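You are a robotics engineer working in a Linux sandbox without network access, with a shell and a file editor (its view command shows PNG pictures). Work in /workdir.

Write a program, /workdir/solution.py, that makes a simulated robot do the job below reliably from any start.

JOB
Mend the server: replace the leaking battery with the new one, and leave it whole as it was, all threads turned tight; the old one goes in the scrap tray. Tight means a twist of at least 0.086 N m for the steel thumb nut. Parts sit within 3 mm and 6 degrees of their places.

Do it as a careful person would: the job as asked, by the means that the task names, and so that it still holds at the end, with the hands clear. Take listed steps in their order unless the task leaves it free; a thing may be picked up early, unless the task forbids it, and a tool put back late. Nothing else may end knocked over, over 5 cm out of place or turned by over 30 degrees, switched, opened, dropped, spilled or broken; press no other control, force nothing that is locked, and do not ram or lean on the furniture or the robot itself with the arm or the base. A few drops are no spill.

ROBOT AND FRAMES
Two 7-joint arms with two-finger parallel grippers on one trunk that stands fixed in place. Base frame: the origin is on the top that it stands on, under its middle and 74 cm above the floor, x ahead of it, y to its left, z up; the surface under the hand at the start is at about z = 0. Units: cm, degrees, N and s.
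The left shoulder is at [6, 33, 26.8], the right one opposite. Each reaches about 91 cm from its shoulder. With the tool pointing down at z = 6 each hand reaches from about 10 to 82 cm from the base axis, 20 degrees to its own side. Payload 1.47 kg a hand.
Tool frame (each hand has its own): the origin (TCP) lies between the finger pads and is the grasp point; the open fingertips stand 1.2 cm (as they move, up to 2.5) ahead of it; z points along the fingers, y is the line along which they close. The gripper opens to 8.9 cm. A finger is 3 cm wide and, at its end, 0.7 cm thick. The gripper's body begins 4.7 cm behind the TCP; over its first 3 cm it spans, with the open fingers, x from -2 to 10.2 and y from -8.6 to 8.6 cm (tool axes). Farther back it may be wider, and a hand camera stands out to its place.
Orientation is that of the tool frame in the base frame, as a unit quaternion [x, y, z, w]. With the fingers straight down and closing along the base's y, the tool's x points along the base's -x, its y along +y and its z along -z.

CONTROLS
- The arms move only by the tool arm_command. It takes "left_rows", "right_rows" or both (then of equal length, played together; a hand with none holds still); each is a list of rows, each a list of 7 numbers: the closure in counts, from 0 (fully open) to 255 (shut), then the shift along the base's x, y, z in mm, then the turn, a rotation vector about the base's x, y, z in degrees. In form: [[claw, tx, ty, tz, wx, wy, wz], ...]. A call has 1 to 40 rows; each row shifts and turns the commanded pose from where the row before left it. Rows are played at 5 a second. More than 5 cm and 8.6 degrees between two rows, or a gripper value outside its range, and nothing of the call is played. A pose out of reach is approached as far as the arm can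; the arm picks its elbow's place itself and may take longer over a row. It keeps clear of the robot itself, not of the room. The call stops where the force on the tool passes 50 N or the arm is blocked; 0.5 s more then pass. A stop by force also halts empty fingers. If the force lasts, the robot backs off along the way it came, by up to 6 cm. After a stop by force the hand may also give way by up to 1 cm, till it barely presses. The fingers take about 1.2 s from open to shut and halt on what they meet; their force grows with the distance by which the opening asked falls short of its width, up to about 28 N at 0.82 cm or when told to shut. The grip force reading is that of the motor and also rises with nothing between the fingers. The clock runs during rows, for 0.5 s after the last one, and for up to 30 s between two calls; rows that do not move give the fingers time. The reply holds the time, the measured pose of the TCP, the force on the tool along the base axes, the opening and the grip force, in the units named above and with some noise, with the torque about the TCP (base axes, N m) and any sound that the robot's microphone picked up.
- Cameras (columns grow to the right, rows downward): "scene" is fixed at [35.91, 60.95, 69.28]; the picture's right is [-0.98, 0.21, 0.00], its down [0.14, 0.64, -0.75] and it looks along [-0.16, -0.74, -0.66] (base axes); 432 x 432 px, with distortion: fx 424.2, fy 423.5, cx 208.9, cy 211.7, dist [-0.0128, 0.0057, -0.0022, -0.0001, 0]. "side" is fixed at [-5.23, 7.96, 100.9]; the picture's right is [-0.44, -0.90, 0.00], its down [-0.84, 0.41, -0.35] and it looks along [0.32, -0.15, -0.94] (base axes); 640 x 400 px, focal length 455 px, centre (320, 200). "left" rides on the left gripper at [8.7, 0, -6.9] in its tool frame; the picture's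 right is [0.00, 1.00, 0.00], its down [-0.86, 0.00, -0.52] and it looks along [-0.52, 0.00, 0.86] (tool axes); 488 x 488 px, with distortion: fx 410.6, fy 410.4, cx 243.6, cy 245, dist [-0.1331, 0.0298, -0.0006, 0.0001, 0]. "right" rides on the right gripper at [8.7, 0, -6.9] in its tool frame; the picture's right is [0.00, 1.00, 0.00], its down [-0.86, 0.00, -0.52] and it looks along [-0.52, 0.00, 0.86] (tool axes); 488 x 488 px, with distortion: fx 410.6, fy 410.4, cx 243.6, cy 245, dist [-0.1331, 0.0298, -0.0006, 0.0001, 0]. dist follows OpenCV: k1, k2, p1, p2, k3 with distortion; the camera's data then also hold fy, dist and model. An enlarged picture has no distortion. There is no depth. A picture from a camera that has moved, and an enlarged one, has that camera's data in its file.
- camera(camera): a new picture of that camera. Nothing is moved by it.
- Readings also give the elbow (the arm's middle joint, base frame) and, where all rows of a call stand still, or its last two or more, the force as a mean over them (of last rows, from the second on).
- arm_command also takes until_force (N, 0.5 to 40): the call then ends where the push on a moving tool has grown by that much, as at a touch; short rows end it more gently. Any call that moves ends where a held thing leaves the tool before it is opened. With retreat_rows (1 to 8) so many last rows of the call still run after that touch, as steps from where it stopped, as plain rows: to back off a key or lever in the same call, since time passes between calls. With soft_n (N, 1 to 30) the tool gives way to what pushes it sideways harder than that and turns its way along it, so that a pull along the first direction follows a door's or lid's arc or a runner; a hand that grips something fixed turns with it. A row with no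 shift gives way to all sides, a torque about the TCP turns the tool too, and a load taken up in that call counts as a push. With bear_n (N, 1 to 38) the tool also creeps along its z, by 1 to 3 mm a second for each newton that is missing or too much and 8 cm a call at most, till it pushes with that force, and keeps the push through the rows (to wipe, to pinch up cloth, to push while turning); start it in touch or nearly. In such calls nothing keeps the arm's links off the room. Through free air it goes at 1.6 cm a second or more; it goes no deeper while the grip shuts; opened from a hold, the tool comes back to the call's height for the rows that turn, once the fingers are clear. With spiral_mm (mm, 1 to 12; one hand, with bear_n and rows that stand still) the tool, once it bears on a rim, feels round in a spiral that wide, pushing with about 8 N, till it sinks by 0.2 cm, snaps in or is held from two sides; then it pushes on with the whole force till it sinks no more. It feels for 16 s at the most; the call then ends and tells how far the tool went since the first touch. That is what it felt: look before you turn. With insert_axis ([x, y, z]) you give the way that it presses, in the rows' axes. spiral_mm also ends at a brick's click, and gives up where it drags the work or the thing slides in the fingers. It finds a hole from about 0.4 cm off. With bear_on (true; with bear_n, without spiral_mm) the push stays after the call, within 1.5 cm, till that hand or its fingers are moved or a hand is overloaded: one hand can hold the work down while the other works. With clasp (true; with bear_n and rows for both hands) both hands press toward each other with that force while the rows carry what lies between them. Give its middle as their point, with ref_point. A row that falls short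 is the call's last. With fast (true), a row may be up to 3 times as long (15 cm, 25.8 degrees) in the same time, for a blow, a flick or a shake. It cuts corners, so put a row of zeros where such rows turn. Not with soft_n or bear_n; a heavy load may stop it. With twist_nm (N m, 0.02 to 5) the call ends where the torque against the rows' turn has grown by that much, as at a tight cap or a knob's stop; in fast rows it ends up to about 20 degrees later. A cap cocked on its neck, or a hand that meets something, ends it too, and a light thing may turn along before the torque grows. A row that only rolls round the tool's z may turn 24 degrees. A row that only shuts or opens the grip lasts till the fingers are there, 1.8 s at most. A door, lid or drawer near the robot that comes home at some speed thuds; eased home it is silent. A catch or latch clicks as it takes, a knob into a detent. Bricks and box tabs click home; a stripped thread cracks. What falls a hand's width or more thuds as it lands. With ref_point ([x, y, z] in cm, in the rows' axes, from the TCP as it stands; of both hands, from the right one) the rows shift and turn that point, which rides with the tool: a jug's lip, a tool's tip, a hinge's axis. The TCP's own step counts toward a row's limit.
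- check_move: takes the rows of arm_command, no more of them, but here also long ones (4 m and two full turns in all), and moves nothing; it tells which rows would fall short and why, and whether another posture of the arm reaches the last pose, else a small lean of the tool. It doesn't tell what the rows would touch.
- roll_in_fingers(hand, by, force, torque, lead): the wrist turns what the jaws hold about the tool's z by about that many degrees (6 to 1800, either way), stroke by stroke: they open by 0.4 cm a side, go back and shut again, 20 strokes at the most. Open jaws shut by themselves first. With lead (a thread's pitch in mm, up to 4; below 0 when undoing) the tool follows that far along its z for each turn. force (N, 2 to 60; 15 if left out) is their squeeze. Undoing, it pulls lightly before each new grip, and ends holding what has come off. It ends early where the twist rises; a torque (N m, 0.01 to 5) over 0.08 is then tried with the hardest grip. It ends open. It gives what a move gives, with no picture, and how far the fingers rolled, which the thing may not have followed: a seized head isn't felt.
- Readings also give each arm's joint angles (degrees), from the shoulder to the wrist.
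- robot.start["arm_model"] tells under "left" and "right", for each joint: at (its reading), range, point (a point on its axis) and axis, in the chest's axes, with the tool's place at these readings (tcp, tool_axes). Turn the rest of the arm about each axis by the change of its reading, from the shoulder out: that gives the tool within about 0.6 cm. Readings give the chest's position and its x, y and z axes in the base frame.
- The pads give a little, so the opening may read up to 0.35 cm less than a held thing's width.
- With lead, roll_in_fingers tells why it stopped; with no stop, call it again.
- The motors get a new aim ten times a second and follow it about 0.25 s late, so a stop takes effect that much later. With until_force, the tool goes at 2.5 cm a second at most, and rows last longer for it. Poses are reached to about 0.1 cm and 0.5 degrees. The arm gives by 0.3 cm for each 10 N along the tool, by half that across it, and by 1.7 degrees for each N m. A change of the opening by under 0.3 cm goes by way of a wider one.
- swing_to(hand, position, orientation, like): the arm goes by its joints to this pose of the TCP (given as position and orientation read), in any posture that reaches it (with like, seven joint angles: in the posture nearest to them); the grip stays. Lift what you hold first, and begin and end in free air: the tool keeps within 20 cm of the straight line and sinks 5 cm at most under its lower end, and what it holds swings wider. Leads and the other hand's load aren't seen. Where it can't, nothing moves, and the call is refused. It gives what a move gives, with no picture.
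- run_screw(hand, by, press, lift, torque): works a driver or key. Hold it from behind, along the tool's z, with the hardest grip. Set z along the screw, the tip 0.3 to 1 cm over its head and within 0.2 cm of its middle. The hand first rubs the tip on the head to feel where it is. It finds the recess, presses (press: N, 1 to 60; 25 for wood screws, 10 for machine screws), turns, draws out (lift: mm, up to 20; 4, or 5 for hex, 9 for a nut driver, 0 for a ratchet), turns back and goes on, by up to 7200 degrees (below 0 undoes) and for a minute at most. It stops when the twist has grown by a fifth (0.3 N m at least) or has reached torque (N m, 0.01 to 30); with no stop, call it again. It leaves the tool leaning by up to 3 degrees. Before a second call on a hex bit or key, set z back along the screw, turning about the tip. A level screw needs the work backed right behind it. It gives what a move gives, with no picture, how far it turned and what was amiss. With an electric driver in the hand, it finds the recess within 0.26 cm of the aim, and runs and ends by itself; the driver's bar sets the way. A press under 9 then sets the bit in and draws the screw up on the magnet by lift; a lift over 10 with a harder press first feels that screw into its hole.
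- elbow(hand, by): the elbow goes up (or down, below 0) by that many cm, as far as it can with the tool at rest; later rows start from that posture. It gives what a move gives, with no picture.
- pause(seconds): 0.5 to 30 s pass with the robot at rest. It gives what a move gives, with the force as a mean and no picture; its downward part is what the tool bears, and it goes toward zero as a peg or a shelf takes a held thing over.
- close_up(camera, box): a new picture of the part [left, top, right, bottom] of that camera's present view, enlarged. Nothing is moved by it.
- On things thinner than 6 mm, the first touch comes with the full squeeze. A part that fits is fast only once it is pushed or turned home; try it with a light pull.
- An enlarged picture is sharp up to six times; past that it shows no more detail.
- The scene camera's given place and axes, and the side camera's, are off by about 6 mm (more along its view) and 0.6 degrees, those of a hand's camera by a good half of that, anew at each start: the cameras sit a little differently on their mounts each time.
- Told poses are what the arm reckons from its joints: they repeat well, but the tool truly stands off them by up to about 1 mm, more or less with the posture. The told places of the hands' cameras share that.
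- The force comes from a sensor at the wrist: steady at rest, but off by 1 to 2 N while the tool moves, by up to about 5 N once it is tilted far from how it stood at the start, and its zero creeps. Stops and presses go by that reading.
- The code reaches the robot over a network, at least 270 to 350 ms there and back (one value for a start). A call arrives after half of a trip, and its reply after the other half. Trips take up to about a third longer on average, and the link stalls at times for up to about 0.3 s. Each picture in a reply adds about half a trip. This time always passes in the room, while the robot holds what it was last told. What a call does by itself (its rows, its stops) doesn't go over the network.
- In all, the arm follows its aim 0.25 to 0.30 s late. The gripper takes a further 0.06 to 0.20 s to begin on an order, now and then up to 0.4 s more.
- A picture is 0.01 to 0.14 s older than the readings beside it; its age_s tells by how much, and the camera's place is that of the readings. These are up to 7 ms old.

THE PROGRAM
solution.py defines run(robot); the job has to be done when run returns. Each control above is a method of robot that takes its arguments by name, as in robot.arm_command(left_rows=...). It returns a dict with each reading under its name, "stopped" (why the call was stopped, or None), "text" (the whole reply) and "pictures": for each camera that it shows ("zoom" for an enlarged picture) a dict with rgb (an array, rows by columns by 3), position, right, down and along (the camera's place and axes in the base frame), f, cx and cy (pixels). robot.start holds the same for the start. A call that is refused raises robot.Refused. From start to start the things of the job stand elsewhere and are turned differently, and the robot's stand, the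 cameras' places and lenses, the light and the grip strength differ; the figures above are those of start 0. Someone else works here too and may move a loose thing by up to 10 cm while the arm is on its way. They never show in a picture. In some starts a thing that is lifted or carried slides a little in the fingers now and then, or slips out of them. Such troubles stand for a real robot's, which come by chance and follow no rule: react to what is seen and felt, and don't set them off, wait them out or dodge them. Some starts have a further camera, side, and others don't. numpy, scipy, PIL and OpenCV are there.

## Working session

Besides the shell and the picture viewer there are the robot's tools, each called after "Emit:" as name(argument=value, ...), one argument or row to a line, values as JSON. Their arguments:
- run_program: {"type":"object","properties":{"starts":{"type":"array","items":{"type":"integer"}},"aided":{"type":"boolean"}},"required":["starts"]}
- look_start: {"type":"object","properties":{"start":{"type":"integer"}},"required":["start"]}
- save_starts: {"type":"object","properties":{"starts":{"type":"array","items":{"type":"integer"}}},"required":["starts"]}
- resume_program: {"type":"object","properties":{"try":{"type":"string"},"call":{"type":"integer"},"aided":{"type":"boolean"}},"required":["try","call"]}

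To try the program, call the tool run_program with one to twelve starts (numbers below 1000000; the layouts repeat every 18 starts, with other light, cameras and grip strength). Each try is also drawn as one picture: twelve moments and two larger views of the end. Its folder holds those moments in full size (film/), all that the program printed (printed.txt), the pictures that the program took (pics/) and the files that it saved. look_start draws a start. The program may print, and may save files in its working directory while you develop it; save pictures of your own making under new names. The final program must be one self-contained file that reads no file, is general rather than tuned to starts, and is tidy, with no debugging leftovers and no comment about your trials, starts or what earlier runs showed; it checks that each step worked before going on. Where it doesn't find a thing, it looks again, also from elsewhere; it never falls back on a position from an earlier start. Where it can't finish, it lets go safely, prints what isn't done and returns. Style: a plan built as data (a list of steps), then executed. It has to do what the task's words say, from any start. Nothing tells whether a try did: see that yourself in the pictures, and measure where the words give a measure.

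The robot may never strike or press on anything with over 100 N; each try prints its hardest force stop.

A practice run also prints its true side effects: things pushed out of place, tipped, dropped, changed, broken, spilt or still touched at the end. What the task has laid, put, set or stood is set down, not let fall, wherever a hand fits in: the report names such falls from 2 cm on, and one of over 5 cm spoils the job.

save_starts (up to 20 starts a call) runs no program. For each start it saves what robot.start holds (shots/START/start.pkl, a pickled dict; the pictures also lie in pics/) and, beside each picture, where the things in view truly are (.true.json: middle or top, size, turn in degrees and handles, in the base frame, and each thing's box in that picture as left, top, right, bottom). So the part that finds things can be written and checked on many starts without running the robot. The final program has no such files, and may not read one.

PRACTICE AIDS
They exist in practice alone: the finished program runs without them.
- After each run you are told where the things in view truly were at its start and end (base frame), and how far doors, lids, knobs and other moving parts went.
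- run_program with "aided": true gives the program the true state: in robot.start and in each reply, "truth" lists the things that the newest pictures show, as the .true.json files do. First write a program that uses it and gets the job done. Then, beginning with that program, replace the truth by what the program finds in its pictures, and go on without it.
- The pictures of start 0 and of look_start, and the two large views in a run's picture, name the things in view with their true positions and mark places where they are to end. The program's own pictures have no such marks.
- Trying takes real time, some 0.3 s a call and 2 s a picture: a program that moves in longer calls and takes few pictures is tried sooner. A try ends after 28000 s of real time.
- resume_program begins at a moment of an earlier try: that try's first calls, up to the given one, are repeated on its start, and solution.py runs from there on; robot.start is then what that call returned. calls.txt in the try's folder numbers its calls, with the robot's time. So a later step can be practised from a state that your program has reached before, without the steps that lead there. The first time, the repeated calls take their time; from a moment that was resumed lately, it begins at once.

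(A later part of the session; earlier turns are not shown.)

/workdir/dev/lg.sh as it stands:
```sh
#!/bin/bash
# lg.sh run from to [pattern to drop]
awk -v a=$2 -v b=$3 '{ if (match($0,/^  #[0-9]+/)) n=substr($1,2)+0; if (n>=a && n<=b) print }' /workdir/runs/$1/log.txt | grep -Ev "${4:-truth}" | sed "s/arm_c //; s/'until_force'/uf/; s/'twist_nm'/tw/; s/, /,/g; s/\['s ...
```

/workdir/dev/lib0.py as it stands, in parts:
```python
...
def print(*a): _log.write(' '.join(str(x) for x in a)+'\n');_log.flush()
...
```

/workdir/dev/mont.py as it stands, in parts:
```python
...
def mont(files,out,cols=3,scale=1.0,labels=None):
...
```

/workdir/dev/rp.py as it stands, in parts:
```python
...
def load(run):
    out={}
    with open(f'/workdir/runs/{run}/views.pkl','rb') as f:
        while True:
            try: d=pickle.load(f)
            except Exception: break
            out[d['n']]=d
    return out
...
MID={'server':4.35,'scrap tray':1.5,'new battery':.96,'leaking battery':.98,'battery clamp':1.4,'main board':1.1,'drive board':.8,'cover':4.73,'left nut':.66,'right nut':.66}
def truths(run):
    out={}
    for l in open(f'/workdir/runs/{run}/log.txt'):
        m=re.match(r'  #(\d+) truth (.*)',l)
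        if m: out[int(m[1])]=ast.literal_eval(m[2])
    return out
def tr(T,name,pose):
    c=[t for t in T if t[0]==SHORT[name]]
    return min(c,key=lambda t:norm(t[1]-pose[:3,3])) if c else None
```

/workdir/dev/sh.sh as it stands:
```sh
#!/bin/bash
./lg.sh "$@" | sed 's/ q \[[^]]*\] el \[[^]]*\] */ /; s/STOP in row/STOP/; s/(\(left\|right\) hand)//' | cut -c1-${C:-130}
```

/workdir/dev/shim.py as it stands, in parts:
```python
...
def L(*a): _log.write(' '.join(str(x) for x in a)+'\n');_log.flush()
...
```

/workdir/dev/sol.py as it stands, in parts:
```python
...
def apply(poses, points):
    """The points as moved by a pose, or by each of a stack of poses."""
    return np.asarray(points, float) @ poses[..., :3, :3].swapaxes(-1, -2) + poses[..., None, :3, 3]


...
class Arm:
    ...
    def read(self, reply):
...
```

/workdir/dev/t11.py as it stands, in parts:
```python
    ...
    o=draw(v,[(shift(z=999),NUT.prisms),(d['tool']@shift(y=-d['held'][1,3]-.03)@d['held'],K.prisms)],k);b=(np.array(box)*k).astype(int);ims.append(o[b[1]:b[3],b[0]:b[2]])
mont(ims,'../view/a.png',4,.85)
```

```bash
cd /workdir/dev; W=400 C=190 ./sh.sh 020_start22 368 404 'sightings|colour_share|truth' | head -70; echo; W=400 C=190 ./sh.sh 020_start20 203 232 'sightings|colour_share|truth' | head -60; grep -h "left the tool" ../runs/0*/log.txt | cut -c1-100,200-500
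```

```text
 = fit v368 P7 <49.93 5.79 0.00 y-30.0 t0.0,0.0> -> (<49.99 5.79 -0.00 y-30.2 t-0.0,0.0> 0.52) 
 > grasp battery clamp <49.99 5.79 4.55 y-30.2 t-0.0,0.0>
  #370 t719 l 5  <49.98 5.80 6.54 y-30.3 t-0.1,0.3> w 3.24 F [0.1,-0.4,0.9] Tz 0.0 
  #372 t721 l 2  <50.04 5.75 5.87 y-30.3 t-0.1,0.3> w 3.24 F [0.4,-0.2,1.4] Tz 0.0 
  #373 t722 l 2  <50.04 5.76 5.87 y-30.3 t-0.1,0.3> w 3.24 F [0.4,-0.3,1.1] Tz 0.01 
  #374 t723 l 1  <49.98 5.87 5.75 y-30.3 t-0.1,0.3> w 3.24 F [0.4,-0.3,0.9] Tz 0.0 
  #375 t725 l 4 {uf: 6.0} <49.94 5.77 4.61 y-30.3 t0.1,-0.1> w 3.24 F [0.6,-0.2,0.8] Tz 0.01 
  #376 t727 l 1  <49.94 5.77 4.61 y-30.3 t0.1,-0.1> w 1.8 F [0.6,0.0,1.0] Tz 0.0 
  #377 t728 l 2 {uf: 5} <49.90 5.80 5.00 y-30.3 t0.1,-0.1> w 1.8 F [0.8,-0.1,1.1] Tz 0.0 
 > insert battery clamp <0.00 0.00 1.00 y0.0 t0.0,0.0> 0
 > inspect server <26.11 -25.93 5.60 y-72.1 t0.0,-0.0>
  #379 t734 l 23  <33.66 -23.52 17.84 y-72.2 t-0.2,0.1> w 1.8 F [0.6,-0.2,0.8] Tz 0.0 
 = fit v380 P12 <26.12 -25.96 0.00 y-72.1 t0.0,0.0> -> (<26.06 -25.97 -0.06 y-72.6 t-0.0,0.0> 0.75) 
 > poise <26.06 -25.97 0.94 y-72.6 t-0.0,0.0> 8.10
  #382 t738 l 7  <26.00 -25.97 14.88 y-72.8 t-0.3,0.0> w 0.0 F [0.5,0.2,1.1] Tz -0.01 STOP 7 : the held thing left the tool; the commanded pose is now the measured one 
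!! SETBACK the battery clamp slipped out of the fingers
 > recover
  #383 t740 l 1  <26.00 -25.98 14.88 y-72.8 t-0.3,0.0> w 1.01 F [0.6,0.2,1.2] Tz 0.0 
  #384 t741 l 1  <26.01 -25.95 16.81 y-72.8 t-0.2,-0.0> w 1.01 F [0.7,-0.1,0.9] Tz -0.01 
 > find battery clamp
 > adopt leftN
  #387 t749 l 24  <21.13 -21.00 26.99 y135.2 t-0.1,0.0> w 8.84 F [0.6,0.1,0.8] Tz 0.01 
  #391 t755 l 21  <23.49 -25.52 27.03 y-90.0 t0.1,-0.1> w 8.84 F [0.5,0.1,0.7] Tz 0.0 
  #395 t761 l 16  <33.02 -26.06 26.97 y-0.1 t0.1,0.2> w 8.84 F [0.2,-0.1,0.9] Tz 0.01 
  #399 t766 l 14  <27.85 -19.23 27.06 y75.3 t0.0,0.2> w 8.84 F [0.3,-0.4,1.1] Tz 0.01 
 = fit v392 P7 <26.22 -25.62 0.00 y108.0 t0.0,0.0> -> (<26.16 -25.55 0.00 y107.6 t0.0,0.0> 0.52) 
 = fit v388 P7 <26.44 -26.21 0.00 y108.0 t0.0,0.0> -> (<26.53 -26.25 0.00 y107.9 t0.0,0.0> 0.54) 
 = fit v396 P7 <25.72 -26.10 0.00 y108.0 t0.0,0.0> -> (<25.66 -26.21 0.00 y107.5 t0.0,-0.0> 0.49) 
 = fit v396 P7 <18.25 -45.61 0.00 y-7.4 t0.0,0.0> -> (<17.92 -45.78 -0.00 y-8.1 t-0.0,-0.0> 0.35) 
 = fit v400 P7 <18.60 -45.57 0.00 y-8.2 t0.0,0.0> -> (<18.58 -45.79 -0.00 y-9.6 t-0.0,-0.0> 0.29) 
 = fit v388 P7 <18.24 -45.61 0.00 y-3.8 t0.0,0.0> -> (<18.53 -45.82 -0.00 y-6.3 t-0.0,-0.0> 0.37) 
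 = fit v400 P7 <15.53 -45.57 0.00 y0.0 t0.0,0.0> -> (<15.37 -45.74 0.00 y-1.0 t0.0,-0.0> 0.28) 
 = fit v388 P7 <17.11 -45.61 0.00 y-7.5 t0.0,0.0> -> (<17.22 -45.68 -0.00 y-6.1 t0.0,-0.0> 0.26) 
 = fit v396 P7 <16.75 -45.60 0.00 y-7.7 t0.0,0.0> -> (<16.65 -45.72 -0.00 y-6.3 t-0.0,-0.0> 0.31) 
 = fit v400 P7 <15.03 -49.54 0.00 y-8.8 t0.0,0.0> -> (<15.02 -49.64 0.00 y-6.1 t0.0,-0.0> 0.40) 
 = fit v396 P7 <14.61 -51.28 0.00 y-8.1 t0.0,0.0> -> (<14.69 -51.37 -0.00 y-6.6 t0.0,-0.0> 0.48) 
 = fit v388 P7 <15.45 -50.00 0.00 y4.0 t0.0,0.0> -> (<15.25 -50.02 0.00 y2.4 t-0.0,0.0> 0.31) 
 = choose battery clamp -> (41.00 leftN <0.00 0.00 4.55 y0.0 t-0.0,-0.0> <26.06 -25.97 0.94 y-72.6 t-0.0,0.0>) 
 = choose battery clamp -> (48.40 leftN <0.00 0.00 4.55 y0.0 t-0.0,-0.0> <50.00 6.03 0.00 y-30.0 t0.0,0.0>) 
 > adopt leftN
 > calibrate battery clamp
 > inspect battery clamp <26.53 -26.25 4.55 y-72.1 t0.0,0.0>
  #402 t773 l 23  <26.55 -26.27 11.47 y-72.0 t-0.1,0.1> w 8.84 F [0.4,0.1,1.1] Tz 0.0 
 = fit v403 P7 <25.81 -25.18 0.00 y-72.1 t0.0,0.0> -> (<25.77 -25.12 0.01 y-72.7 t0.0,-0.0> 0.33) 
!! SETBACK the battery clamp is not where it was
 > recover
  #404 t775 l 1  <26.55 -26.26 11.48 y-71.9 t-0.1,0.1> w 8.84 F [0.7,-0.2,1.3] Tz 0.0 

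  #204 t407 l 2  <17.41 11.11 10.57 y38.2 t-0.1,-0.3> w 3.53 F [0.0,0.2,0.6] Tz 0.02 
  #205 t408 l 2  <17.55 11.09 10.58 y38.2 t-0.1,0.2> w 3.56 F [-0.2,0.0,0.4] Tz 0.02 
  #206 t409 l 2  <17.55 11.10 10.58 y38.2 t-0.1,0.2> w 3.56 F [0.2,0.3,0.5] Tz 0.01 
  #207 t410 l 1  <17.44 11.11 10.59 y38.2 t-0.1,0.2> w 3.53 F [-0.1,0.3,0.4] Tz 0.01 
  #208 t412 l 5 {uf: 6.0} <17.51 11.06 9.00 y38.2 t-0.0,-0.0> w 3.53 F [-0.2,-0.1,0.4] Tz 0.01 
  #209 t414 l 1  <17.51 11.06 9.01 y38.3 t-0.0,-0.0> w 2.21 F [-0.2,0.2,0.3] Tz 0.01 
  #210 t416 l 9 {uf: 5} <17.47 11.10 12.27 y38.2 t-0.0,-0.0> w 2.21 F [-0.1,0.0,-0.2] Tz 0.01 
 > set_down drive board <18.00 -10.89 0.00 y0.0 t0.0,0.0>
 > poise <18.00 -10.89 0.00 y0.0 t0.0,0.0> 2.20
  #212 t419 l 33  <19.61 5.74 13.27 y19.2 t0.0,-0.2> w 0.0 F [0.2,0.2,0.6] Tz 0.01 STOP 7 : the held thing left the tool; the commanded pose is now the measured one 
!! SETBACK the drive board slipped out of the fingers
 > recover
  #213 t420 l 1  <19.59 5.72 13.25 y19.2 t0.2,-0.2> w 0.99 F [0.0,0.0,0.2] Tz 0.01 
  #214 t422 l 1  <19.63 5.70 15.22 y19.2 t0.0,-0.2> w 0.99 F [0.1,0.0,0.4] Tz 0.01 
 > find drive board
 > adopt leftN
  #217 t431 l 34  <13.55 9.21 26.99 y150.1 t-0.2,0.3> w 8.84 F [-0.3,0.1,0.6] Tz 0.01 
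  #221 t437 l 19  <17.77 -1.03 27.04 y-105.2 t-0.0,-0.2> w 8.84 F [-0.3,0.2,0.2] Tz 0.01 
  #225 t443 l 16  <26.35 3.96 27.02 y-14.8 t-0.0,-0.3> w 8.84 F [-0.3,0.2,0.4] Tz 0.01 
  #229 t449 l 19  <19.55 12.79 27.02 y90.2 t0.1,0.1> w 8.84 F [-0.1,0.1,0.3] Tz 0.01 
 = fit v226 P6 <-2.54 0.44 0.00 y148.0 t0.0,0.0> -> (<-2.58 0.58 0.00 y147.7 t0.0,0.0> 0.27) 
 = fit v230 P6 <-1.25 0.19 0.00 y152.3 t0.0,0.0> -> (<-1.23 0.35 -0.00 y150.4 t-0.0,-0.0> 0.39) 
 = fit v218 P6 <-1.27 -2.24 0.00 y159.0 t0.0,0.0> -> (<-1.27 -2.26 0.00 y159.6 t0.0,0.0> 0.10) 
 = fit v218 P6 <19.67 6.61 0.00 y-2.8 t0.0,0.0> -> (<19.72 6.53 -0.00 y-3.0 t0.0,-0.0> 0.25) 
 = fit v230 P6 <17.49 6.38 0.00 y8.9 t0.0,0.0> -> (<17.46 6.51 -0.00 y9.7 t0.0,-0.0> 0.24) 
 = fit v226 P6 <19.35 6.85 0.00 y12.1 t0.0,0.0> -> (<19.37 6.84 -0.00 y12.6 t-0.0,0.0> 0.26) 
 > adopt rightN
  #232 t455 l 22  <35.70 3.36 33.06 y-44.7 t0.1,-0.0> w 8.84 F [0.0,0.3,-0.1] Tz 0.01 
  #740 t1296 arm_c l 15 {'twist_nm': 0.09} <13.60 -7.34 11.14 y57.1 t0.1,0.1> w 0.0 F [0.2, -0.1, 1.ing left the tool; the commanded pose is now the measured one 
  #747 t1306 arm_c l 1  <13.61 -7.30 11.13 y70.3 t0.1,0.1> w 0.0 F [0.2, 0.4, 0.9] Tz 0.0 q [-13, -4the commanded pose is now the measured one 
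  #196 t407 arm_c l 19  <30.04 -3.55 4.96 y-179.5 t-0.3,-0.3> w 0.0 F [-0.3, 0.5, 0.0] Tz 0.01 q [74ol; the commanded pose is now the measured one ['heard: thud']
  #113 t228 arm_c l 29  <35.16 18.56 18.12 y38.6 t-0.7,0.2> w 0.0 F [0.2, -0.2, 2.4] Tz 0.0 q [22, -e commanded pose is now the measured one ['heard: thud']
  #212 t419 arm_c l 33  <19.61 5.74 13.27 y19.2 t0.0,-0.2> w 0.0 F [0.2, 0.2, 0.6] Tz 0.01 q [-76, 3 the commanded pose is now the measured one 
  #382 t738 arm_c l 7  <26.00 -25.97 14.88 y-72.8 t-0.3,0.0> w 0.0 F [0.5, 0.2, 1.1] Tz -0.01 q [63,e commanded pose is now the measured one 
```

```bash
cd /workdir/dev; cat util.py mont.py | head -60; grep -m1 "#218 truth" ../runs/020_start20/log.txt; grep -m1 "#222 truth" ../runs/020_start20/log.txt; cat > vw.py <<'E'
from rp import *
from mont import *
ims=[]
for a in sys.argv[2:]:
    r,ns=a.split(':');D=load(r)
    for n in ns.split(','):
        im=cv2.imdecode(D[int(n)]['rgb'],1).copy();cv2.putText(im,r[4:]+' '+n,(4,20),0,.6,(255,255,0),2);ims.append(im)
mont(ims,'../view/a.png',4,float(sys.argv[1]))
E
python vw.py 0.7 020_start20:218,222,226,230 020_start19:123,134,184,194
```

```text
import numpy as np, cv2, json, pickle, glob
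from PIL import Image
from mont import mont
def loadpic(f):
    j=json.load(open(f[:-4]+'.json'))
    p={k:(np.array(v,float) if isinstance(v,list) else v) for k,v in j.items()}
    p['rgb']=np.array(Image.open(f).convert('RGB'));p['file']=f
    return p
def proj(pic,P):
    d=np.atleast_2d(P)-pic['position']
    z=d@pic['along']
    x=d@pic['right']/z;y=d@pic['down']/z
    bad=(z<=0)|(x*x+y*y>1.3)
    if 'dist' in pic:
        k1,k2,p1,p2,k3=pic['dist'];r=x*x+y*y;g=1+k1*r+k2*r*r
        x,y=x*g+2*p1*x*y+p2*(r+2*x*x),y*g+p1*(r+2*y*y)+2*p2*x*y
    u=np.c_[pic['cx']+pic['f']*x,pic['cy']+pic.get('fy',pic['f'])*y];u[bad]=-1e4
    return u
def ortho(pic,xr=(-15,85),yr=(-105,75),res=0.4,z=0):
    X,Y=np.meshgrid(np.arange(xr[1],xr[0],-res),np.arange(yr[1],yr[0],-res),indexing='ij')
    u=proj(pic,np.c_[X.ravel(),Y.ravel(),np.full(X.size,z)]).astype(np.float32).reshape(*X.shape,2)
    return cv2.remap(pic['rgb'],u[...,0],u[...,1],cv2.INTER_LINEAR)
def start(s): return pickle.load(open(f'/workdir/shots/{s}/start.pkl','rb'))
def truth(s):
    out={}
    for f in glob.glob(f'/workdir/shots/{s}/pics/*.true.json'):
        for o in json.load(open(f))['things']:
            out.setdefault(o['name'],{}).update(o)
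    for o in out.values():
        if 'centre' not in o: o['centre']=o['top']
    return out
import sys
from PIL import Image, ImageDraw
def mont(files,out,cols=3,scale=1.0,labels=None):
    ims=[Image.open(f).convert('RGB') if isinstance(f,str) else Image.fromarray(f) for f in files]
    w=int(max(i.width for i in ims)*scale);h=int(max(i.height for i in ims)*scale)
    rows=(len(ims)+cols-1)//cols
    M=Image.new('RGB',(w*cols,h*rows))
    for k,i in enumerate(ims):
        i=i.resize((int(i.width*scale),int(i.height*scale)),Image.LANCZOS)
        l=labels[k] if labels else (files[k][-28:] if isinstance(files[k],str) else str(k))
        ImageDraw.Draw(i).text((3,3),str(l),fill=(255,255,0))
        M.paste(i,((k%cols)*w,(k//cols)*h))
    M.save(out)
if __name__=='__main__':
    mont(sys.argv[4:],sys.argv[1],int(sys.argv[2]),float(sys.argv[3]))
  #218 truth [('servbase', [17.5, 11.0, 4.4], -142.0, 0), ('newbatt', [30.2, 9.6, 1.0], -100.0, 0), ('mainboar', [17.5, 11.0, 4.9], -142.0, 0), ('drivboar', [20.6, 4.3, 0.8], -138.0, 180), ('servcove', [34.1, 31.2, 4.7], -30.0, 0), ('thumnut', [20.1, -0.9, 0.7], -65.0, 0), ('thumnut', [28.1, -0.9, 0.7], 30.0, 0), ('leakbatt', [17.5, 11.0, 2.0], -142.0, 0), ('scratray', [21.4, -26.1, 1.5], 31.0, 0)]
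  #222 truth [('servbase', [17.5, 11.0, 4.4], -142.0, 0), ('newbatt', [30.2, 9.6, 1.0], -100.0, 0), ('battclam', [17.5, 11.0, 2.4], -142.0, 0), ('mainboar', [17.5, 11.0, 4.9], -142.0, 0), ('drivboar', [20.6, 4.3, 0.8], -138.0, 180), ('servcove', [34.1, 31.2, 4.7], -30.0, 0), ('thumnut', [20.1, -0.9, 0.7], -65.0, 0), ('thumnut', [28.1, -0.9, 0.7], 30.0, 0), ('leakbatt', [17.5, 11.0, 2.0], -142.0, 0), ('scratray', [21.4, -26.1, 1.5], 31.0, 0)]
```

View /workdir/view/a.png

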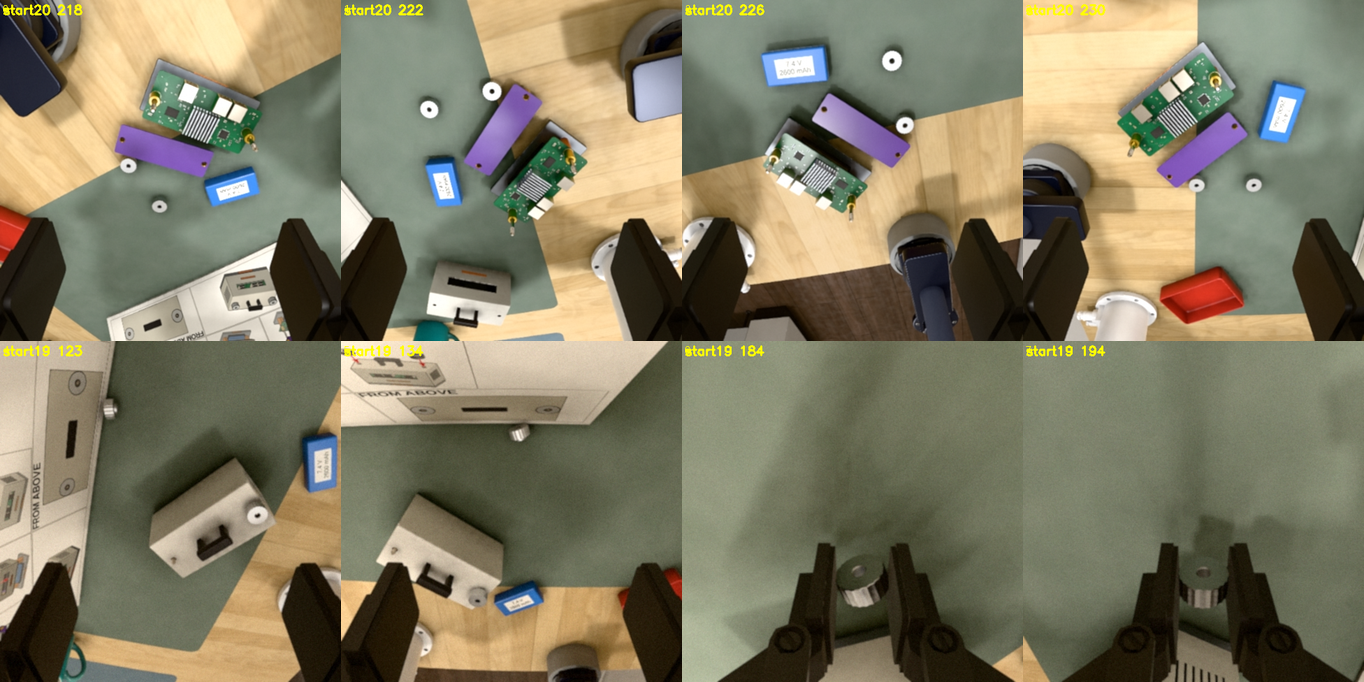

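```bash
cd /workdir/dev; W=400 C=150 ./sh.sh 020_start23 66 101 'sightings|colour_share|truth' | tail -42; grep limit ../runs/020_start{23,47,33}/log.txt
```

```text
  #67 t112 l 11  <11.96 8.62 14.68 y75.0 t0.3,0.0> w 8.87 F [0.1,-0.7,-0.4] Tz 0.01 
  #71 t118 l 18  <11.26 9.87 14.64 y-15.1 t0.1,-0.1> w 8.87 F [-0.2,-0.5,-0.3] Tz 0.0 
  #75 t125 l 23  <13.04 10.14 14.66 y-150.0 t-0.2,0.3> w 8.87 F [0.0,-0.6,-0.7] Tz -0.01 
  #79 t130 l 15  <13.89 5.10 14.72 y135.0 t0.1,0.2> w 8.87 F [-0.1,-0.3,-0.3] Tz -0.01 
 = fit v56 P47 <11.16 13.52 0.00 y60.3 t0.0,0.0> -> (<11.07 13.46 0.04 y60.2 t0.0,-0.1> 0.75) 
 = fit v60 P47 <11.27 13.12 0.00 y60.3 t0.0,0.0> -> (<11.18 13.16 0.06 y60.2 t-0.0,0.0> 0.73) 
 = fit v64 P47 <11.26 13.14 0.00 y60.3 t0.0,0.0> -> (<11.45 13.16 0.01 y60.1 t0.0,0.0> 0.73) 
 = fit v68 P47 <11.56 13.07 0.00 y58.7 t0.0,0.0> -> (<11.47 13.13 -0.03 y60.0 t0.0,-0.0> 0.50) 
 = fit v72 P47 <11.13 13.06 0.00 y60.3 t0.0,0.0> -> (<11.17 13.10 0.06 y60.1 t-0.0,0.0> 0.62) 
 = fit v76 P47 <11.26 13.69 0.00 y60.3 t0.0,0.0> -> (<11.23 13.61 0.03 y60.0 t0.0,0.0> 0.71) 
 = fit v80 P47 <11.58 13.49 0.00 y60.3 t0.0,0.0> -> (<11.60 13.42 -0.25 y60.0 t0.0,-0.0> 0.63) 
 = fit v56,60,64,68,72,76,80 P47 <11.31 13.34 0.00 y60.0 t0.0,0.0> -> (<11.31 13.35 0.00 y60.1 t-0.0,0.1> 0.62) 
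limit -40.0
== STEP unscrew the left nut and lay it aside call 80
 > adopt rightN
  #82 t139 l 27  <35.65 3.29 33.20 y-45.0 t0.1,-0.0> w 8.87 F [0.1,-0.3,-0.5] Tz -0.01 
  #83 t142 swing l 0  <49.83 21.26 95.79 y164.4 t55.1,-14.7> w 8.87 F [2.1,1.1,-2.1] Tz -0.2 
  #84 t145 swing r 0  <35.70 -3.23 33.08 y45.0 t-0.1,0.1> w 8.87 F [0.0,0.0,-0.2] Tz -0.01 
 > calibrate server
  #87 t151 r 20  <13.09 6.58 23.51 y-75.0 t-0.2,-0.0> w 8.87 F [0.4,-0.3,-0.1] Tz 0.0 
  #91 t157 r 14  <18.30 13.28 23.48 y0.1 t0.3,-0.2> w 8.87 F [-0.1,0.1,-0.1] Tz 0.01 
  #95 t162 r 14  <12.15 12.14 23.45 y75.1 t0.2,0.1> w 8.87 F [0.2,-0.1,-0.1] Tz 0.0 
  #97 CHECK right hand would fall short: row 6,7,8,9,10,11,12,13,14,15,16,17,18,19,20,21 (row 6: the arm would meet the other arm; short by 0.2 cm and
  #98 CHECK right hand would fall short: row 6,7,8,9,10,11,12,13,14,15,16,17 (row 6: the arm would meet the other arm; short by 0.2 cm and 3.0 degrees
  #99 CHECK right hand would fall short: row 7,8,9,10,11,12 (row 7: the arm would meet the other arm; short by 0.8 cm and 7.0 degrees; another posture
  #100 CHECK right hand would fall short: row 6,7,8 (row 6: the arm would meet the other arm; short by 0.4 cm and 3.0 degrees; no clear posture reache
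 = fit v88 P47 <11.31 13.35 0.00 y-119.9 t0.0,0.0> -> (<11.31 13.36 0.22 y-119.9 t-0.0,0.0> 0.72) 
 = fit v92 P47 <11.05 13.50 0.00 y-119.9 t0.0,0.0> -> (<11.20 13.44 0.21 y-119.9 t-0.0,-0.1> 0.70) 
 = fit v96 P47 <11.17 13.12 0.00 y-119.9 t0.0,0.0> -> (<11.15 13.31 0.21 y-120.0 t-0.0,-0.1> 0.76) 
!! SETBACK the views of the server do not agree
 > recover
  #101 t166 r 1  <12.16 12.14 23.45 y75.0 t0.2,0.1> w 8.87 F [0.2,0.1,-0.2] Tz 0.0 
../runs/020_start23/log.txt:limit -40.0
../runs/020_start47/log.txt:limit -81.0
../runs/020_start33/log.txt:limit -72.0
```

```bash
cd /workdir/dev; W=400 C=150 ./sh.sh 020_start30 258 290 'sightings|colour_share|truth' | tail -48; for n in 268 278; do grep -m1 "#$n truth" ../runs/020_start30/log.txt | grep -o "('driv[^)]*)"; done
```

```text
  #259 t503 l 6  <12.34 -12.39 11.48 y-56.7 t-0.3,0.0> w 3.6 F [0.3,-0.2,0.2] Tz -0.01 
  #261 t504 l 2  <12.35 -12.41 10.63 y-56.7 t-0.3,0.0> w 3.6 F [0.0,0.1,0.1] Tz -0.02 
  #262 t506 l 1  <12.35 -12.41 10.64 y-56.7 t-0.3,0.2> w 3.6 F [0.1,0.1,0.0] Tz -0.02 
  #263 t507 l 5 {uf: 6.0} <12.35 -12.39 9.03 y-56.7 t-0.3,0.2> w 3.6 F [0.2,0.1,0.1] Tz -0.02 
  #264 t509 l 1  <12.35 -12.38 9.03 y-56.7 t-0.3,0.2> w 2.21 F [0.1,0.0,0.1] Tz -0.02 
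  #265 t512 l 8 {uf: 5} <12.34 -12.41 12.24 y-56.7 t-0.3,0.2> w 2.21 F [0.2,0.0,-0.4] Tz -0.02 
 > set_down drive board <34.00 -6.41 0.00 y60.0 t0.0,0.0>
 > poise <34.00 -6.41 0.00 y60.0 t0.0,0.0> 2.20
  #267 t517 l 19  <33.96 -6.40 5.05 y59.9 t0.1,-0.1> w 2.21 F [0.2,0.1,-0.4] Tz -0.01 
 = fit v268 P6 <33.84 -6.27 2.03 y59.9 t0.1,-0.3> -> (<33.91 -6.28 2.03 y59.9 t0.1,-0.3> 0.29) 
 = fit v268 P6 <33.83 -6.26 1.37 y59.9 t0.1,-0.3> -> (<33.85 -6.27 1.37 y60.0 t0.1,-0.3> 0.47) 
 = fit v268 P6 <33.80 -6.32 1.60 y59.9 t2.0,2.9> -> (<33.85 -6.32 1.60 y60.4 t2.0,2.9> 0.52) 
 = HOLD drive board <0.06 0.00 3.03 y0.0 t-0.0,-0.0> change [ 0.    0.02  0.66  0.01 -0.   -0.1 ] None
  #270 t519 l 2  <34.00 -6.38 5.89 y59.9 t0.1,-0.1> w 2.21 F [0.0,-0.2,-0.5] Tz -0.01 
  #271 t520 l 2  <33.98 -6.37 5.88 y59.9 t0.1,-0.1> w 2.21 F [0.1,0.1,-0.5] Tz -0.02 
  #272 t521 l 2  <33.98 -6.49 5.85 y59.7 t0.1,-0.1> w 2.21 F [0.1,0.2,-0.3] Tz -0.02 
  #273 t522 l 1  <33.98 -6.48 5.85 y59.9 t0.1,-0.1> w 2.21 F [0.0,0.2,-0.5] Tz -0.01 
  #274 t528 l 21 {uf: 3.0} <33.96 -6.44 3.08 y59.8 t0.0,-0.3> w 2.21 F [0.1,-0.2,0.6] Tz -0.02 STOP 21 : the force on the tool changed by as much as w
 = lower <34.00 -6.41 0.00 y60.0 t0.0,0.0> -0.90 -> -0.61 
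!! SETBACK the drive board did not come to rest at the right height
 > recover
  #275 t530 l 5  <33.96 -6.44 7.23 y59.9 t-0.1,-0.1> w 2.21 F [0.0,0.2,-0.6] Tz -0.01 
 = choose drive board -> (2.43 leftN <-0.06 0.02 3.69 y-0.1 t-0.0,0.0> <44.00 11.59 0.00 y-120.0 t0.0,0.0>) 
 > set_down drive board <44.00 11.59 0.00 y-120.0 t0.0,0.0>
 > poise <44.00 11.59 0.00 y-120.0 t0.0,0.0> 2.20
  #277 t536 l 27  <44.00 11.62 5.70 y-120.0 t0.3,-0.2> w 2.21 F [0.0,0.2,-0.4] Tz -0.02 
 = fit v278 P6 <44.01 11.67 2.03 y-119.8 t0.2,-0.3> -> (<43.99 11.67 2.03 y-119.4 t0.2,-0.3> 0.48) 
 = fit v278 P6 <44.06 11.76 2.27 y-119.8 t-1.6,-3.5> -> (<44.03 11.76 2.27 y-119.3 t-1.6,-3.5> 0.33) 
 = HOLD drive board <0.06 0.02 3.69 y-0.1 t-0.0,-0.0> change [ 0.01  0.02 -0.    0.01 -0.   -0.37] None
  #280 t538 l 2  <44.01 11.61 5.91 y-120.4 t0.3,-0.2> w 2.21 F [0.4,0.1,-0.5] Tz -0.02 
  #281 t540 l 1  <44.11 11.63 5.85 y-120.4 t0.3,-0.3> w 2.21 F [0.1,0.1,-0.4] Tz -0.02 
  #282 t545 l 21 {uf: 3.0} <44.05 11.58 3.14 y-120.4 t-0.0,-0.2> w 2.21 F [0.0,-0.2,0.5] Tz -0.01 STOP 21 : the force on the tool changed by as much a
 = lower <44.00 11.59 0.00 y-120.0 t0.0,0.0> -0.90 -> -0.55 
  #283 t546 l 1  <44.05 11.58 3.13 y-120.4 t-0.0,-0.2> w 3.6 F [0.0,-0.1,0.0] Tz -0.02 
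  #284 t547 l 1  <44.07 11.64 5.49 y-120.4 t-0.0,-0.2> w 3.6 F [0.1,0.2,-0.2] Tz -0.02 
== STEP lay the main board aside call 284
 = choose main board -> (4.36 leftN <0.00 0.80 3.27 y-90.0 t-0.0,-0.0> <34.00 23.59 0.00 y150.0 t0.0,0.0>) 
 > adopt leftN
 > calibrate server
 > inspect server <13.07 -11.98 7.07 y-146.8 t-0.1,-0.0>
  #286 t553 l 18  <15.60 -10.33 12.61 y-146.8 t-0.1,-0.1> w 8.8 F [0.0,0.2,0.1] Tz -0.02 
 = fit v287 P27 <12.41 -12.41 0.00 y-56.8 t0.0,0.0> -> (<12.35 -12.40 -0.05 y-56.9 t0.0,0.0> 0.70) 
 > grasp main board <13.02 -11.96 7.01 y-146.9 t0.0,0.0>
  #289 t557 l 6  <13.02 -11.98 11.40 y-146.8 t-0.1,-0.1> w 4.45 F [0.3,0.1,0.3] Tz -0.02 
('drivboar', [34.0, -6.3, 2.8], 60.0, 0)
('drivboar', [43.9, 11.4, 3.4], -120.0, 1)
```

```bash
cd /workdir/dev; cat t9.py t8.py; grep -h HOLD ../runs/020_start*/log.txt | awk '{print}' | python -c "
import sys,re
for l in sys.stdin:
    c=[float(x) for x in re.search(r'\[(.*)\]',l)[1].split()]
    if abs(c[2])>.1 or abs(c[4])>1: print(l.strip())
" | wc -l;  W=400 C=150 ./sh.sh 020_start7 328 370 'sightings|colour_share|truth' | tail -60
```

```text
from rp import *
def holds(r):
    D=load(r);L=open(f'/workdir/runs/{r}/log.txt').read().split('\n');ns=[]
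    for i,l in enumerate(L):
        if 'HOLD' in l: ns.append(int(re.search(r'fit v(\d+)',L[i-1])[1]))
    last=None;out=[]
    for n,d in D.items():
        if d['load'] and last!=d['load']: h0=d['held'];first=True
        if n in ns and first: d['held']=h0;out.append(d);first=False
        last=d['load']
    return out
if __name__=='__main__':
    ims=[]
    for d in holds(sys.argv[1])[:8]:
        v=view(d,False);ims.append(draw(v,[(shift(z=999),NUT.prisms),(d['tool']@d['held'],KIND[d['load']].prisms)]))
    mont(ims,'../view/a.png',4,1)
from rp import *
for r in sys.argv[1:]:
    D=load(r);T=truths(r);last=None
    for n,d in D.items():
        if d['load']:
            if last!=d['load']: h0=d['held']
            t=tr(T.get(n,[]),d['load'],d['tool'])
            if t:
                e=apply(inv(d['tool']),[t[1]])[0]-apply(h0,[[0,0,MID[d['load']]]])[0]
                if last!=d['load'] or norm(e-e0)>.2: print(r,n,d['side'],d['load'],e,'tilt',t[3],'dyaw %.0f'%wrap(t[2]-yaw_of(d['tool']@h0)));e0=e
        last=d['load']
20
  #329 t611 l 7  <27.24 16.89 13.57 y-141.9 t0.4,0.0> w 3.68 F [-0.6,-0.4,-1.6] Tz 0.01 
 = fit v330 P2 <27.24 16.91 10.26 y-141.9 t0.2,-0.0> -> (<27.33 16.87 10.26 y-141.9 t0.2,-0.0> 0.34) 
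 = fit v330 P2 <27.15 16.85 10.44 y-141.9 t3.6,2.6> -> (<27.19 16.79 10.44 y-142.2 t3.6,2.6> 0.38) 
 = HOLD new battery <-0.01 0.00 3.37 y0.0 t-0.0,-0.0> change [ 0.11 -0.07 -0.18  0.01  4.29  0.35] None
  #332 t614 l 7  <27.10 16.91 5.26 y-141.8 t-3.4,-2.4> w 3.68 F [-0.8,-0.2,-1.2] Tz 0.01 
  #333 t615 l 1  <27.11 16.91 5.28 y-141.8 t-3.4,-2.4> w 3.68 F [-0.7,-0.3,-1.1] Tz 0.01 
  #334 t617 l 11 {uf: 3.0} <27.11 16.89 4.54 y-141.8 t-3.4,-2.4> w 3.68 F [-0.9,-0.3,-0.3] Tz 0.0 STOP 7 : the force on the tool changed by as much as
 = lower <27.24 16.94 0.95 y-142.3 t-0.0,0.1> -0.45 -> 0.41 
  #335 t625 l 33 {'bear_n': 4.0} <27.10 16.95 4.55 y-141.9 t-3.3,-2.5> w 3.68 F [-0.5,-0.3,0.5] Tz -0.01 
  #336 t626 l 1  <27.10 16.95 4.55 y-141.9 t-3.2,-2.6> w 3.68 F [-0.8,-0.2,0.4] Tz -0.01 
  #337 t627 l 6 {uf: 6.0} <27.10 16.95 4.54 y-142.0 t-3.1,-2.3> w 3.68 F [-1.2,-0.4,0.3] Tz -0.01 STOP 3 : the force on the tool changed by as much as
 = lower <27.24 16.98 0.95 y-142.3 t0.1,0.1> -0.45 6.00 -> 0.40 
  #338 t635 l 33 {'bear_n': 4.0} <27.13 16.99 4.55 y-142.0 t-3.2,-2.6> w 3.68 F [-1.2,-1.1,0.3] Tz -0.01 
  #339 t636 l 1  <27.13 16.99 4.55 y-142.0 t-3.2,-2.6> w 3.68 F [-0.9,-0.7,0.2] Tz 0.0 
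  #340 t637 l 6 {uf: 6.0} <27.14 16.99 4.54 y-142.1 t-3.1,-2.3> w 3.68 F [-1.3,-0.5,0.3] Tz -0.01 STOP 3 : the force on the tool changed by as much as
 = lower <27.27 17.02 0.95 y-142.4 t0.1,0.1> -0.45 6.00 -> 0.40 
  #341 t642 l 18  <27.06 16.99 13.37 y-142.2 t-3.1,-2.4> w 3.68 F [-1.0,-0.4,-1.3] Tz -0.01 
 > inspect server <27.09 16.92 4.13 y-141.9 t-3.4,-2.6>
  #343 t644 l 7  <31.80 10.44 16.31 y-141.7 t-3.6,-2.9> w 3.68 F [-0.9,-0.6,-1.7] Tz -0.01 
 = fit v344 P10 <27.24 16.94 0.00 y-142.3 t0.0,0.0> -> (<27.33 17.05 -0.05 y-142.4 t-0.0,0.0> 0.74) 
 > poise <27.33 17.05 0.95 y-142.4 t-0.0,0.0> 1.10
  #346 t647 l 7  <27.08 16.97 13.35 y-141.7 t-3.4,-2.8> w 3.68 F [-0.9,-0.1,-1.3] Tz 0.0 
 = fit v347 P2 <27.23 17.02 10.18 y-142.1 t-0.1,-0.2> -> (<27.23 17.01 10.18 y-142.2 t-0.1,-0.2> 0.40) 
 = HOLD new battery <0.10 -0.07 3.19 y0.4 t4.3,0.0> change [-0.   -0.01  0.    0.01  0.    0.14] None
  #349 t651 l 7  <27.06 17.01 5.15 y-141.7 t-3.4,-2.8> w 3.68 F [-0.9,-0.3,-1.2] Tz 0.0 
  #350 t652 l 2  <27.24 17.02 5.22 y-141.7 t-3.4,-2.8> w 3.68 F [-0.9,-0.5,-1.4] Tz -0.01 
  #351 t653 l 2  <27.24 17.01 5.22 y-141.7 t-3.4,-2.8> w 3.68 F [-1.1,-0.5,-1.2] Tz -0.01 
  #352 t654 l 1  <27.24 17.01 5.22 y-141.7 t-3.4,-2.8> w 3.68 F [-0.9,-0.5,-1.1] Tz 0.0 
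  #353 t656 l 11 {uf: 3.0} <27.16 16.96 4.56 y-141.7 t-3.4,-2.8> w 3.68 F [-1.4,-0.2,0.1] Tz -0.01 STOP 7 : the force on the tool changed by as much a
 = lower <27.33 17.05 0.95 y-142.4 t-0.0,0.0> -0.45 -> 0.42 
  #354 t664 l 33 {'bear_n': 4.0} <27.13 16.98 4.54 y-141.7 t-3.3,-2.6> w 3.68 F [-1.3,0.1,3.6] Tz -0.03 
  #355 t665 l 1  <27.14 16.97 4.54 y-141.7 t-3.4,-2.5> w 3.68 F [-1.2,0.1,3.4] Tz -0.02 
  #356 t666 l 6 {uf: 6.0} <27.14 16.99 4.53 y-141.9 t-3.2,-2.6> w 3.68 F [-1.7,-1.0,1.1] Tz -0.03 STOP 3 : the force on the tool changed by as much as
 = lower <27.29 16.99 0.95 y-142.2 t-0.0,0.1> -0.45 6.00 -> 0.39 
  #357 t674 l 33 {'bear_n': 4.0} <27.20 17.03 4.56 y-141.9 t-3.4,-2.6> w 3.68 F [-0.9,-0.8,1.0] Tz 0.0 
  #358 t675 l 1  <27.20 17.03 4.56 y-141.9 t-3.5,-2.8> w 3.68 F [-0.8,-0.3,0.8] Tz -0.01 
  #359 t676 l 6 {uf: 6.0} <27.21 17.01 4.56 y-141.9 t-3.4,-2.6> w 3.68 F [-1.1,-0.3,0.2] Tz 0.0 STOP 3 : the force on the tool changed by as much as w
 = lower <27.36 17.07 0.95 y-142.4 t-0.1,-0.2> -0.45 6.00 -> 0.42 
  #360 t681 l 18  <27.16 17.04 13.37 y-142.0 t-3.5,-2.8> w 3.68 F [-1.2,-0.1,-1.3] Tz -0.02 
 = choose new battery -> (1.10 leftN <0.14 -0.07 3.19 y0.5 t4.3,0.0> <24.00 -0.95 0.00 y0.0 t0.0,0.0>) 
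 > set_down new battery <24.00 -0.95 0.00 y0.0 t0.0,0.0>
 > poise <24.00 -0.95 0.00 y0.0 t0.0,0.0> 2.20
  #362 t687 l 23  <24.07 -1.08 5.20 y0.5 t4.5,0.0> w 3.68 F [-1.0,-0.3,-1.2] Tz 0.0 
 = fit v363 P2 <23.97 -1.13 2.01 y-0.0 t0.3,-0.1> -> (<23.97 -1.13 2.01 y-0.0 t0.3,-0.1> 0.42) 
 = HOLD new battery <0.10 -0.07 3.19 y0.5 t4.3,0.0> change [ 0.   -0.    0.    0.01  0.    0.03] None
  #365 t689 l 2  <24.14 -0.97 5.33 y0.5 t4.5,0.0> w 3.68 F [-0.9,-0.9,-1.2] Tz -0.02 
  #366 t690 l 1  <24.09 -1.06 5.41 y0.5 t4.5,0.0> w 3.68 F [-0.9,-0.5,-1.0] Tz -0.02 
  #367 t694 l 21 {uf: 3.0} <24.16 -1.04 3.54 y0.5 t4.5,0.0> w 3.68 F [-1.1,-0.6,-0.5] Tz -0.02 STOP 14 : the force on the tool changed by as much as w
 = lower <24.00 -0.95 0.00 y0.0 t0.0,0.0> -0.90 -> 0.35 
  #368 t695 l 1  <24.16 -1.05 3.54 y0.5 t4.5,0.0> w 5.12 F [-1.1,-0.5,-0.2] Tz 0.0 
  #369 t696 l 1  <24.11 -0.97 5.73 y0.5 t4.4,0.1> w 5.12 F [-0.8,-0.7,-0.2] Tz -0.01 
!! SETBACK the new battery does not go into the server
 > recover
  #370 t698 l 1  <24.05 -1.05 5.72 y0.5 t4.5,0.0> w 6.04 F [-0.9,-0.6,-0.2] Tz -0.01 
```

```bash
cd /workdir/dev; cat > t12.py <<'E'
# all in-hand pictures with true offsets; dataset for measure_hold
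from rp import *
import os
def holds_all(r):
    D=load(r);T=truths(r);L=open(f'/workdir/runs/{r}/log.txt').read().split('\n');ns={}
    for i,l in enumerate(L):
        if 'HOLD' in l: ns[int(re.search(r'fit v(\d+)',L[i-1])[1])]=[float(x) for x in re.search(r'\[(.*)\]',l)[1].split()]
    last=None;out=[]
    for n,d in D.items():
        if d['load'] and last!=d['load']: h0=d['held'];first=True
        if n in ns and first:
            d['held']=h0;first=False;t=tr(T.get(n,[]),d['load'],d['tool'])
            if t:
                d['true']=apply(inv(d['tool']),[t[1]])[0]-apply(h0,[[0,0,MID[d['load']]]])[0];d['tilt']=t[3];d['est']=np.array(ns[n]);d['run']=r;out.append(d)
        last=d['load']
    return out
if __name__=='__main__':
    A=[]
    for r in sorted(os.listdir('../runs')):
        if r[:3] in sys.argv[1:]: A+=holds_all(r)
    pickle.dump(A,open('holds.pkl','wb'));print(len(A))
    for d in A:
        if abs(d['true'][2])>.2 or d['tilt']>1 or abs(d['est'][2])>.1 or abs(d['est'][4])>1 or abs(d['true'][0])>.2: print(d['run'],d['n'],d['load'],d['true'],d['tilt'],'est',d['est'][[0,2,4]])
E
python t12.py 018 020
```

```text
160
018_start0 129 left nut [ 0.03 -0.13 -0.17] 0 est [-0.77  0.45 -7.37]
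018_start0 278 leaking battery [ 0.06 -0.08 -0.11] 0 est [-0.35  0.31 -2.04]
018_start0 302 new battery [ 0.16 -0.18  0.02] 0 est [-0.16  0.21  0.18]
018_start0 357 battery clamp [-0.11 -0.07  0.01] 0 est [-0.34  0.35 -2.33]
018_start0 446 main board [-0.09 -0.09 -0.06] 0 est [-0.18 -0.01 -3.51]
018_start0 688 right nut [ 0.15 -0.14 -0.03] 0 est [-1.05  0.99 -4.08]
018_start9 293 battery clamp [ 0.21 -0.15 -0.08] 0 est [ 0.03 -0.01 -0.56]
018_start9 319 leaking battery [ 0.02 -0.2   0.07] 0 est [-0.29  0.51 -2.17]
018_start9 429 drive board [ 0.08 -0.09  0.31] 0 est [-0.01  0.52 -0.57]
018_start9 581 right nut [0.21 0.05 0.06] 0 est [-0.14  0.26 -0.33]
020_start10 443 drive board [-0.2   0.05  0.01] 0 est [-0.05 -0.   -0.  ]
020_start18 277 leaking battery [-0.05 -0.07 -0.02] 0 est [ 0.   -0.18  0.  ]
020_start18 330 battery clamp [-0.06 -0.11  0.  ] 0 est [ 0.05 -0.24  1.24]
020_start19 184 left nut [-0.16  0.06 -0.41] 91 est [-0.01  0.84 -0.  ]
020_start19 237 right nut [ 0.21 -0.02  0.01] 0 est [ 0.08  0.   -0.  ]
020_start19 280 drive board [0.19 0.02 0.02] 1 est [0.04 0.3  0.  ]
020_start19 388 leaking battery [ 0.19  0.07 -0.04] 0 est [-0.03  0.18 -2.18]
020_start19 481 main board [ 0.06 -0.05  0.13] 3 est [-0.02  0.18  0.  ]
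020_start19 512 drive board [ 0.15 -0.02 -0.09] 0 est [ 0.05  0.18 -0.  ]
020_start19 579 left nut [ 0.04  0.01 -0.43] 90 est [-0.02  0.96  0.  ]
020_start22 312 leaking battery [ 0.01 -0.04 -0.01] 0 est [ 0.03 -0.18  0.  ]
020_start30 248 cover [0.25 0.15 0.08] 0 est [0.02 0.24 0.  ]
020_start30 268 drive board [0.06 0.16 0.03] 0 est [ 0.    0.66 -0.  ]
020_start30 320 battery clamp [0.26 0.21 0.  ] 0 est [0.04 0.   0.  ]
020_start30 351 leaking battery [ 0.17 -0.05 -0.  ] 0 est [-0.03  0.18 -2.18]
020_start30 429 battery clamp [0.23 0.12 0.07] 0 est [ 0. -0.  0.]
020_start30 488 drive board [0.19 0.19 0.01] 0 est [-0.02  0.6  -0.  ]
020_start33 240 main board [-0.03 -0.07  0.22] 4 est [0.03 0.24 0.  ]
020_start47 234 right nut [-0.19  0.05 -0.11] 0 est [-0.02 -0.18  0.  ]
020_start7 195 drive board [ 0.02 -0.03  0.  ] 0 est [-0.    0.18 -0.  ]
020_start7 330 new battery [0.04 0.02 0.02] 0 est [ 0.11 -0.18  4.29]
```

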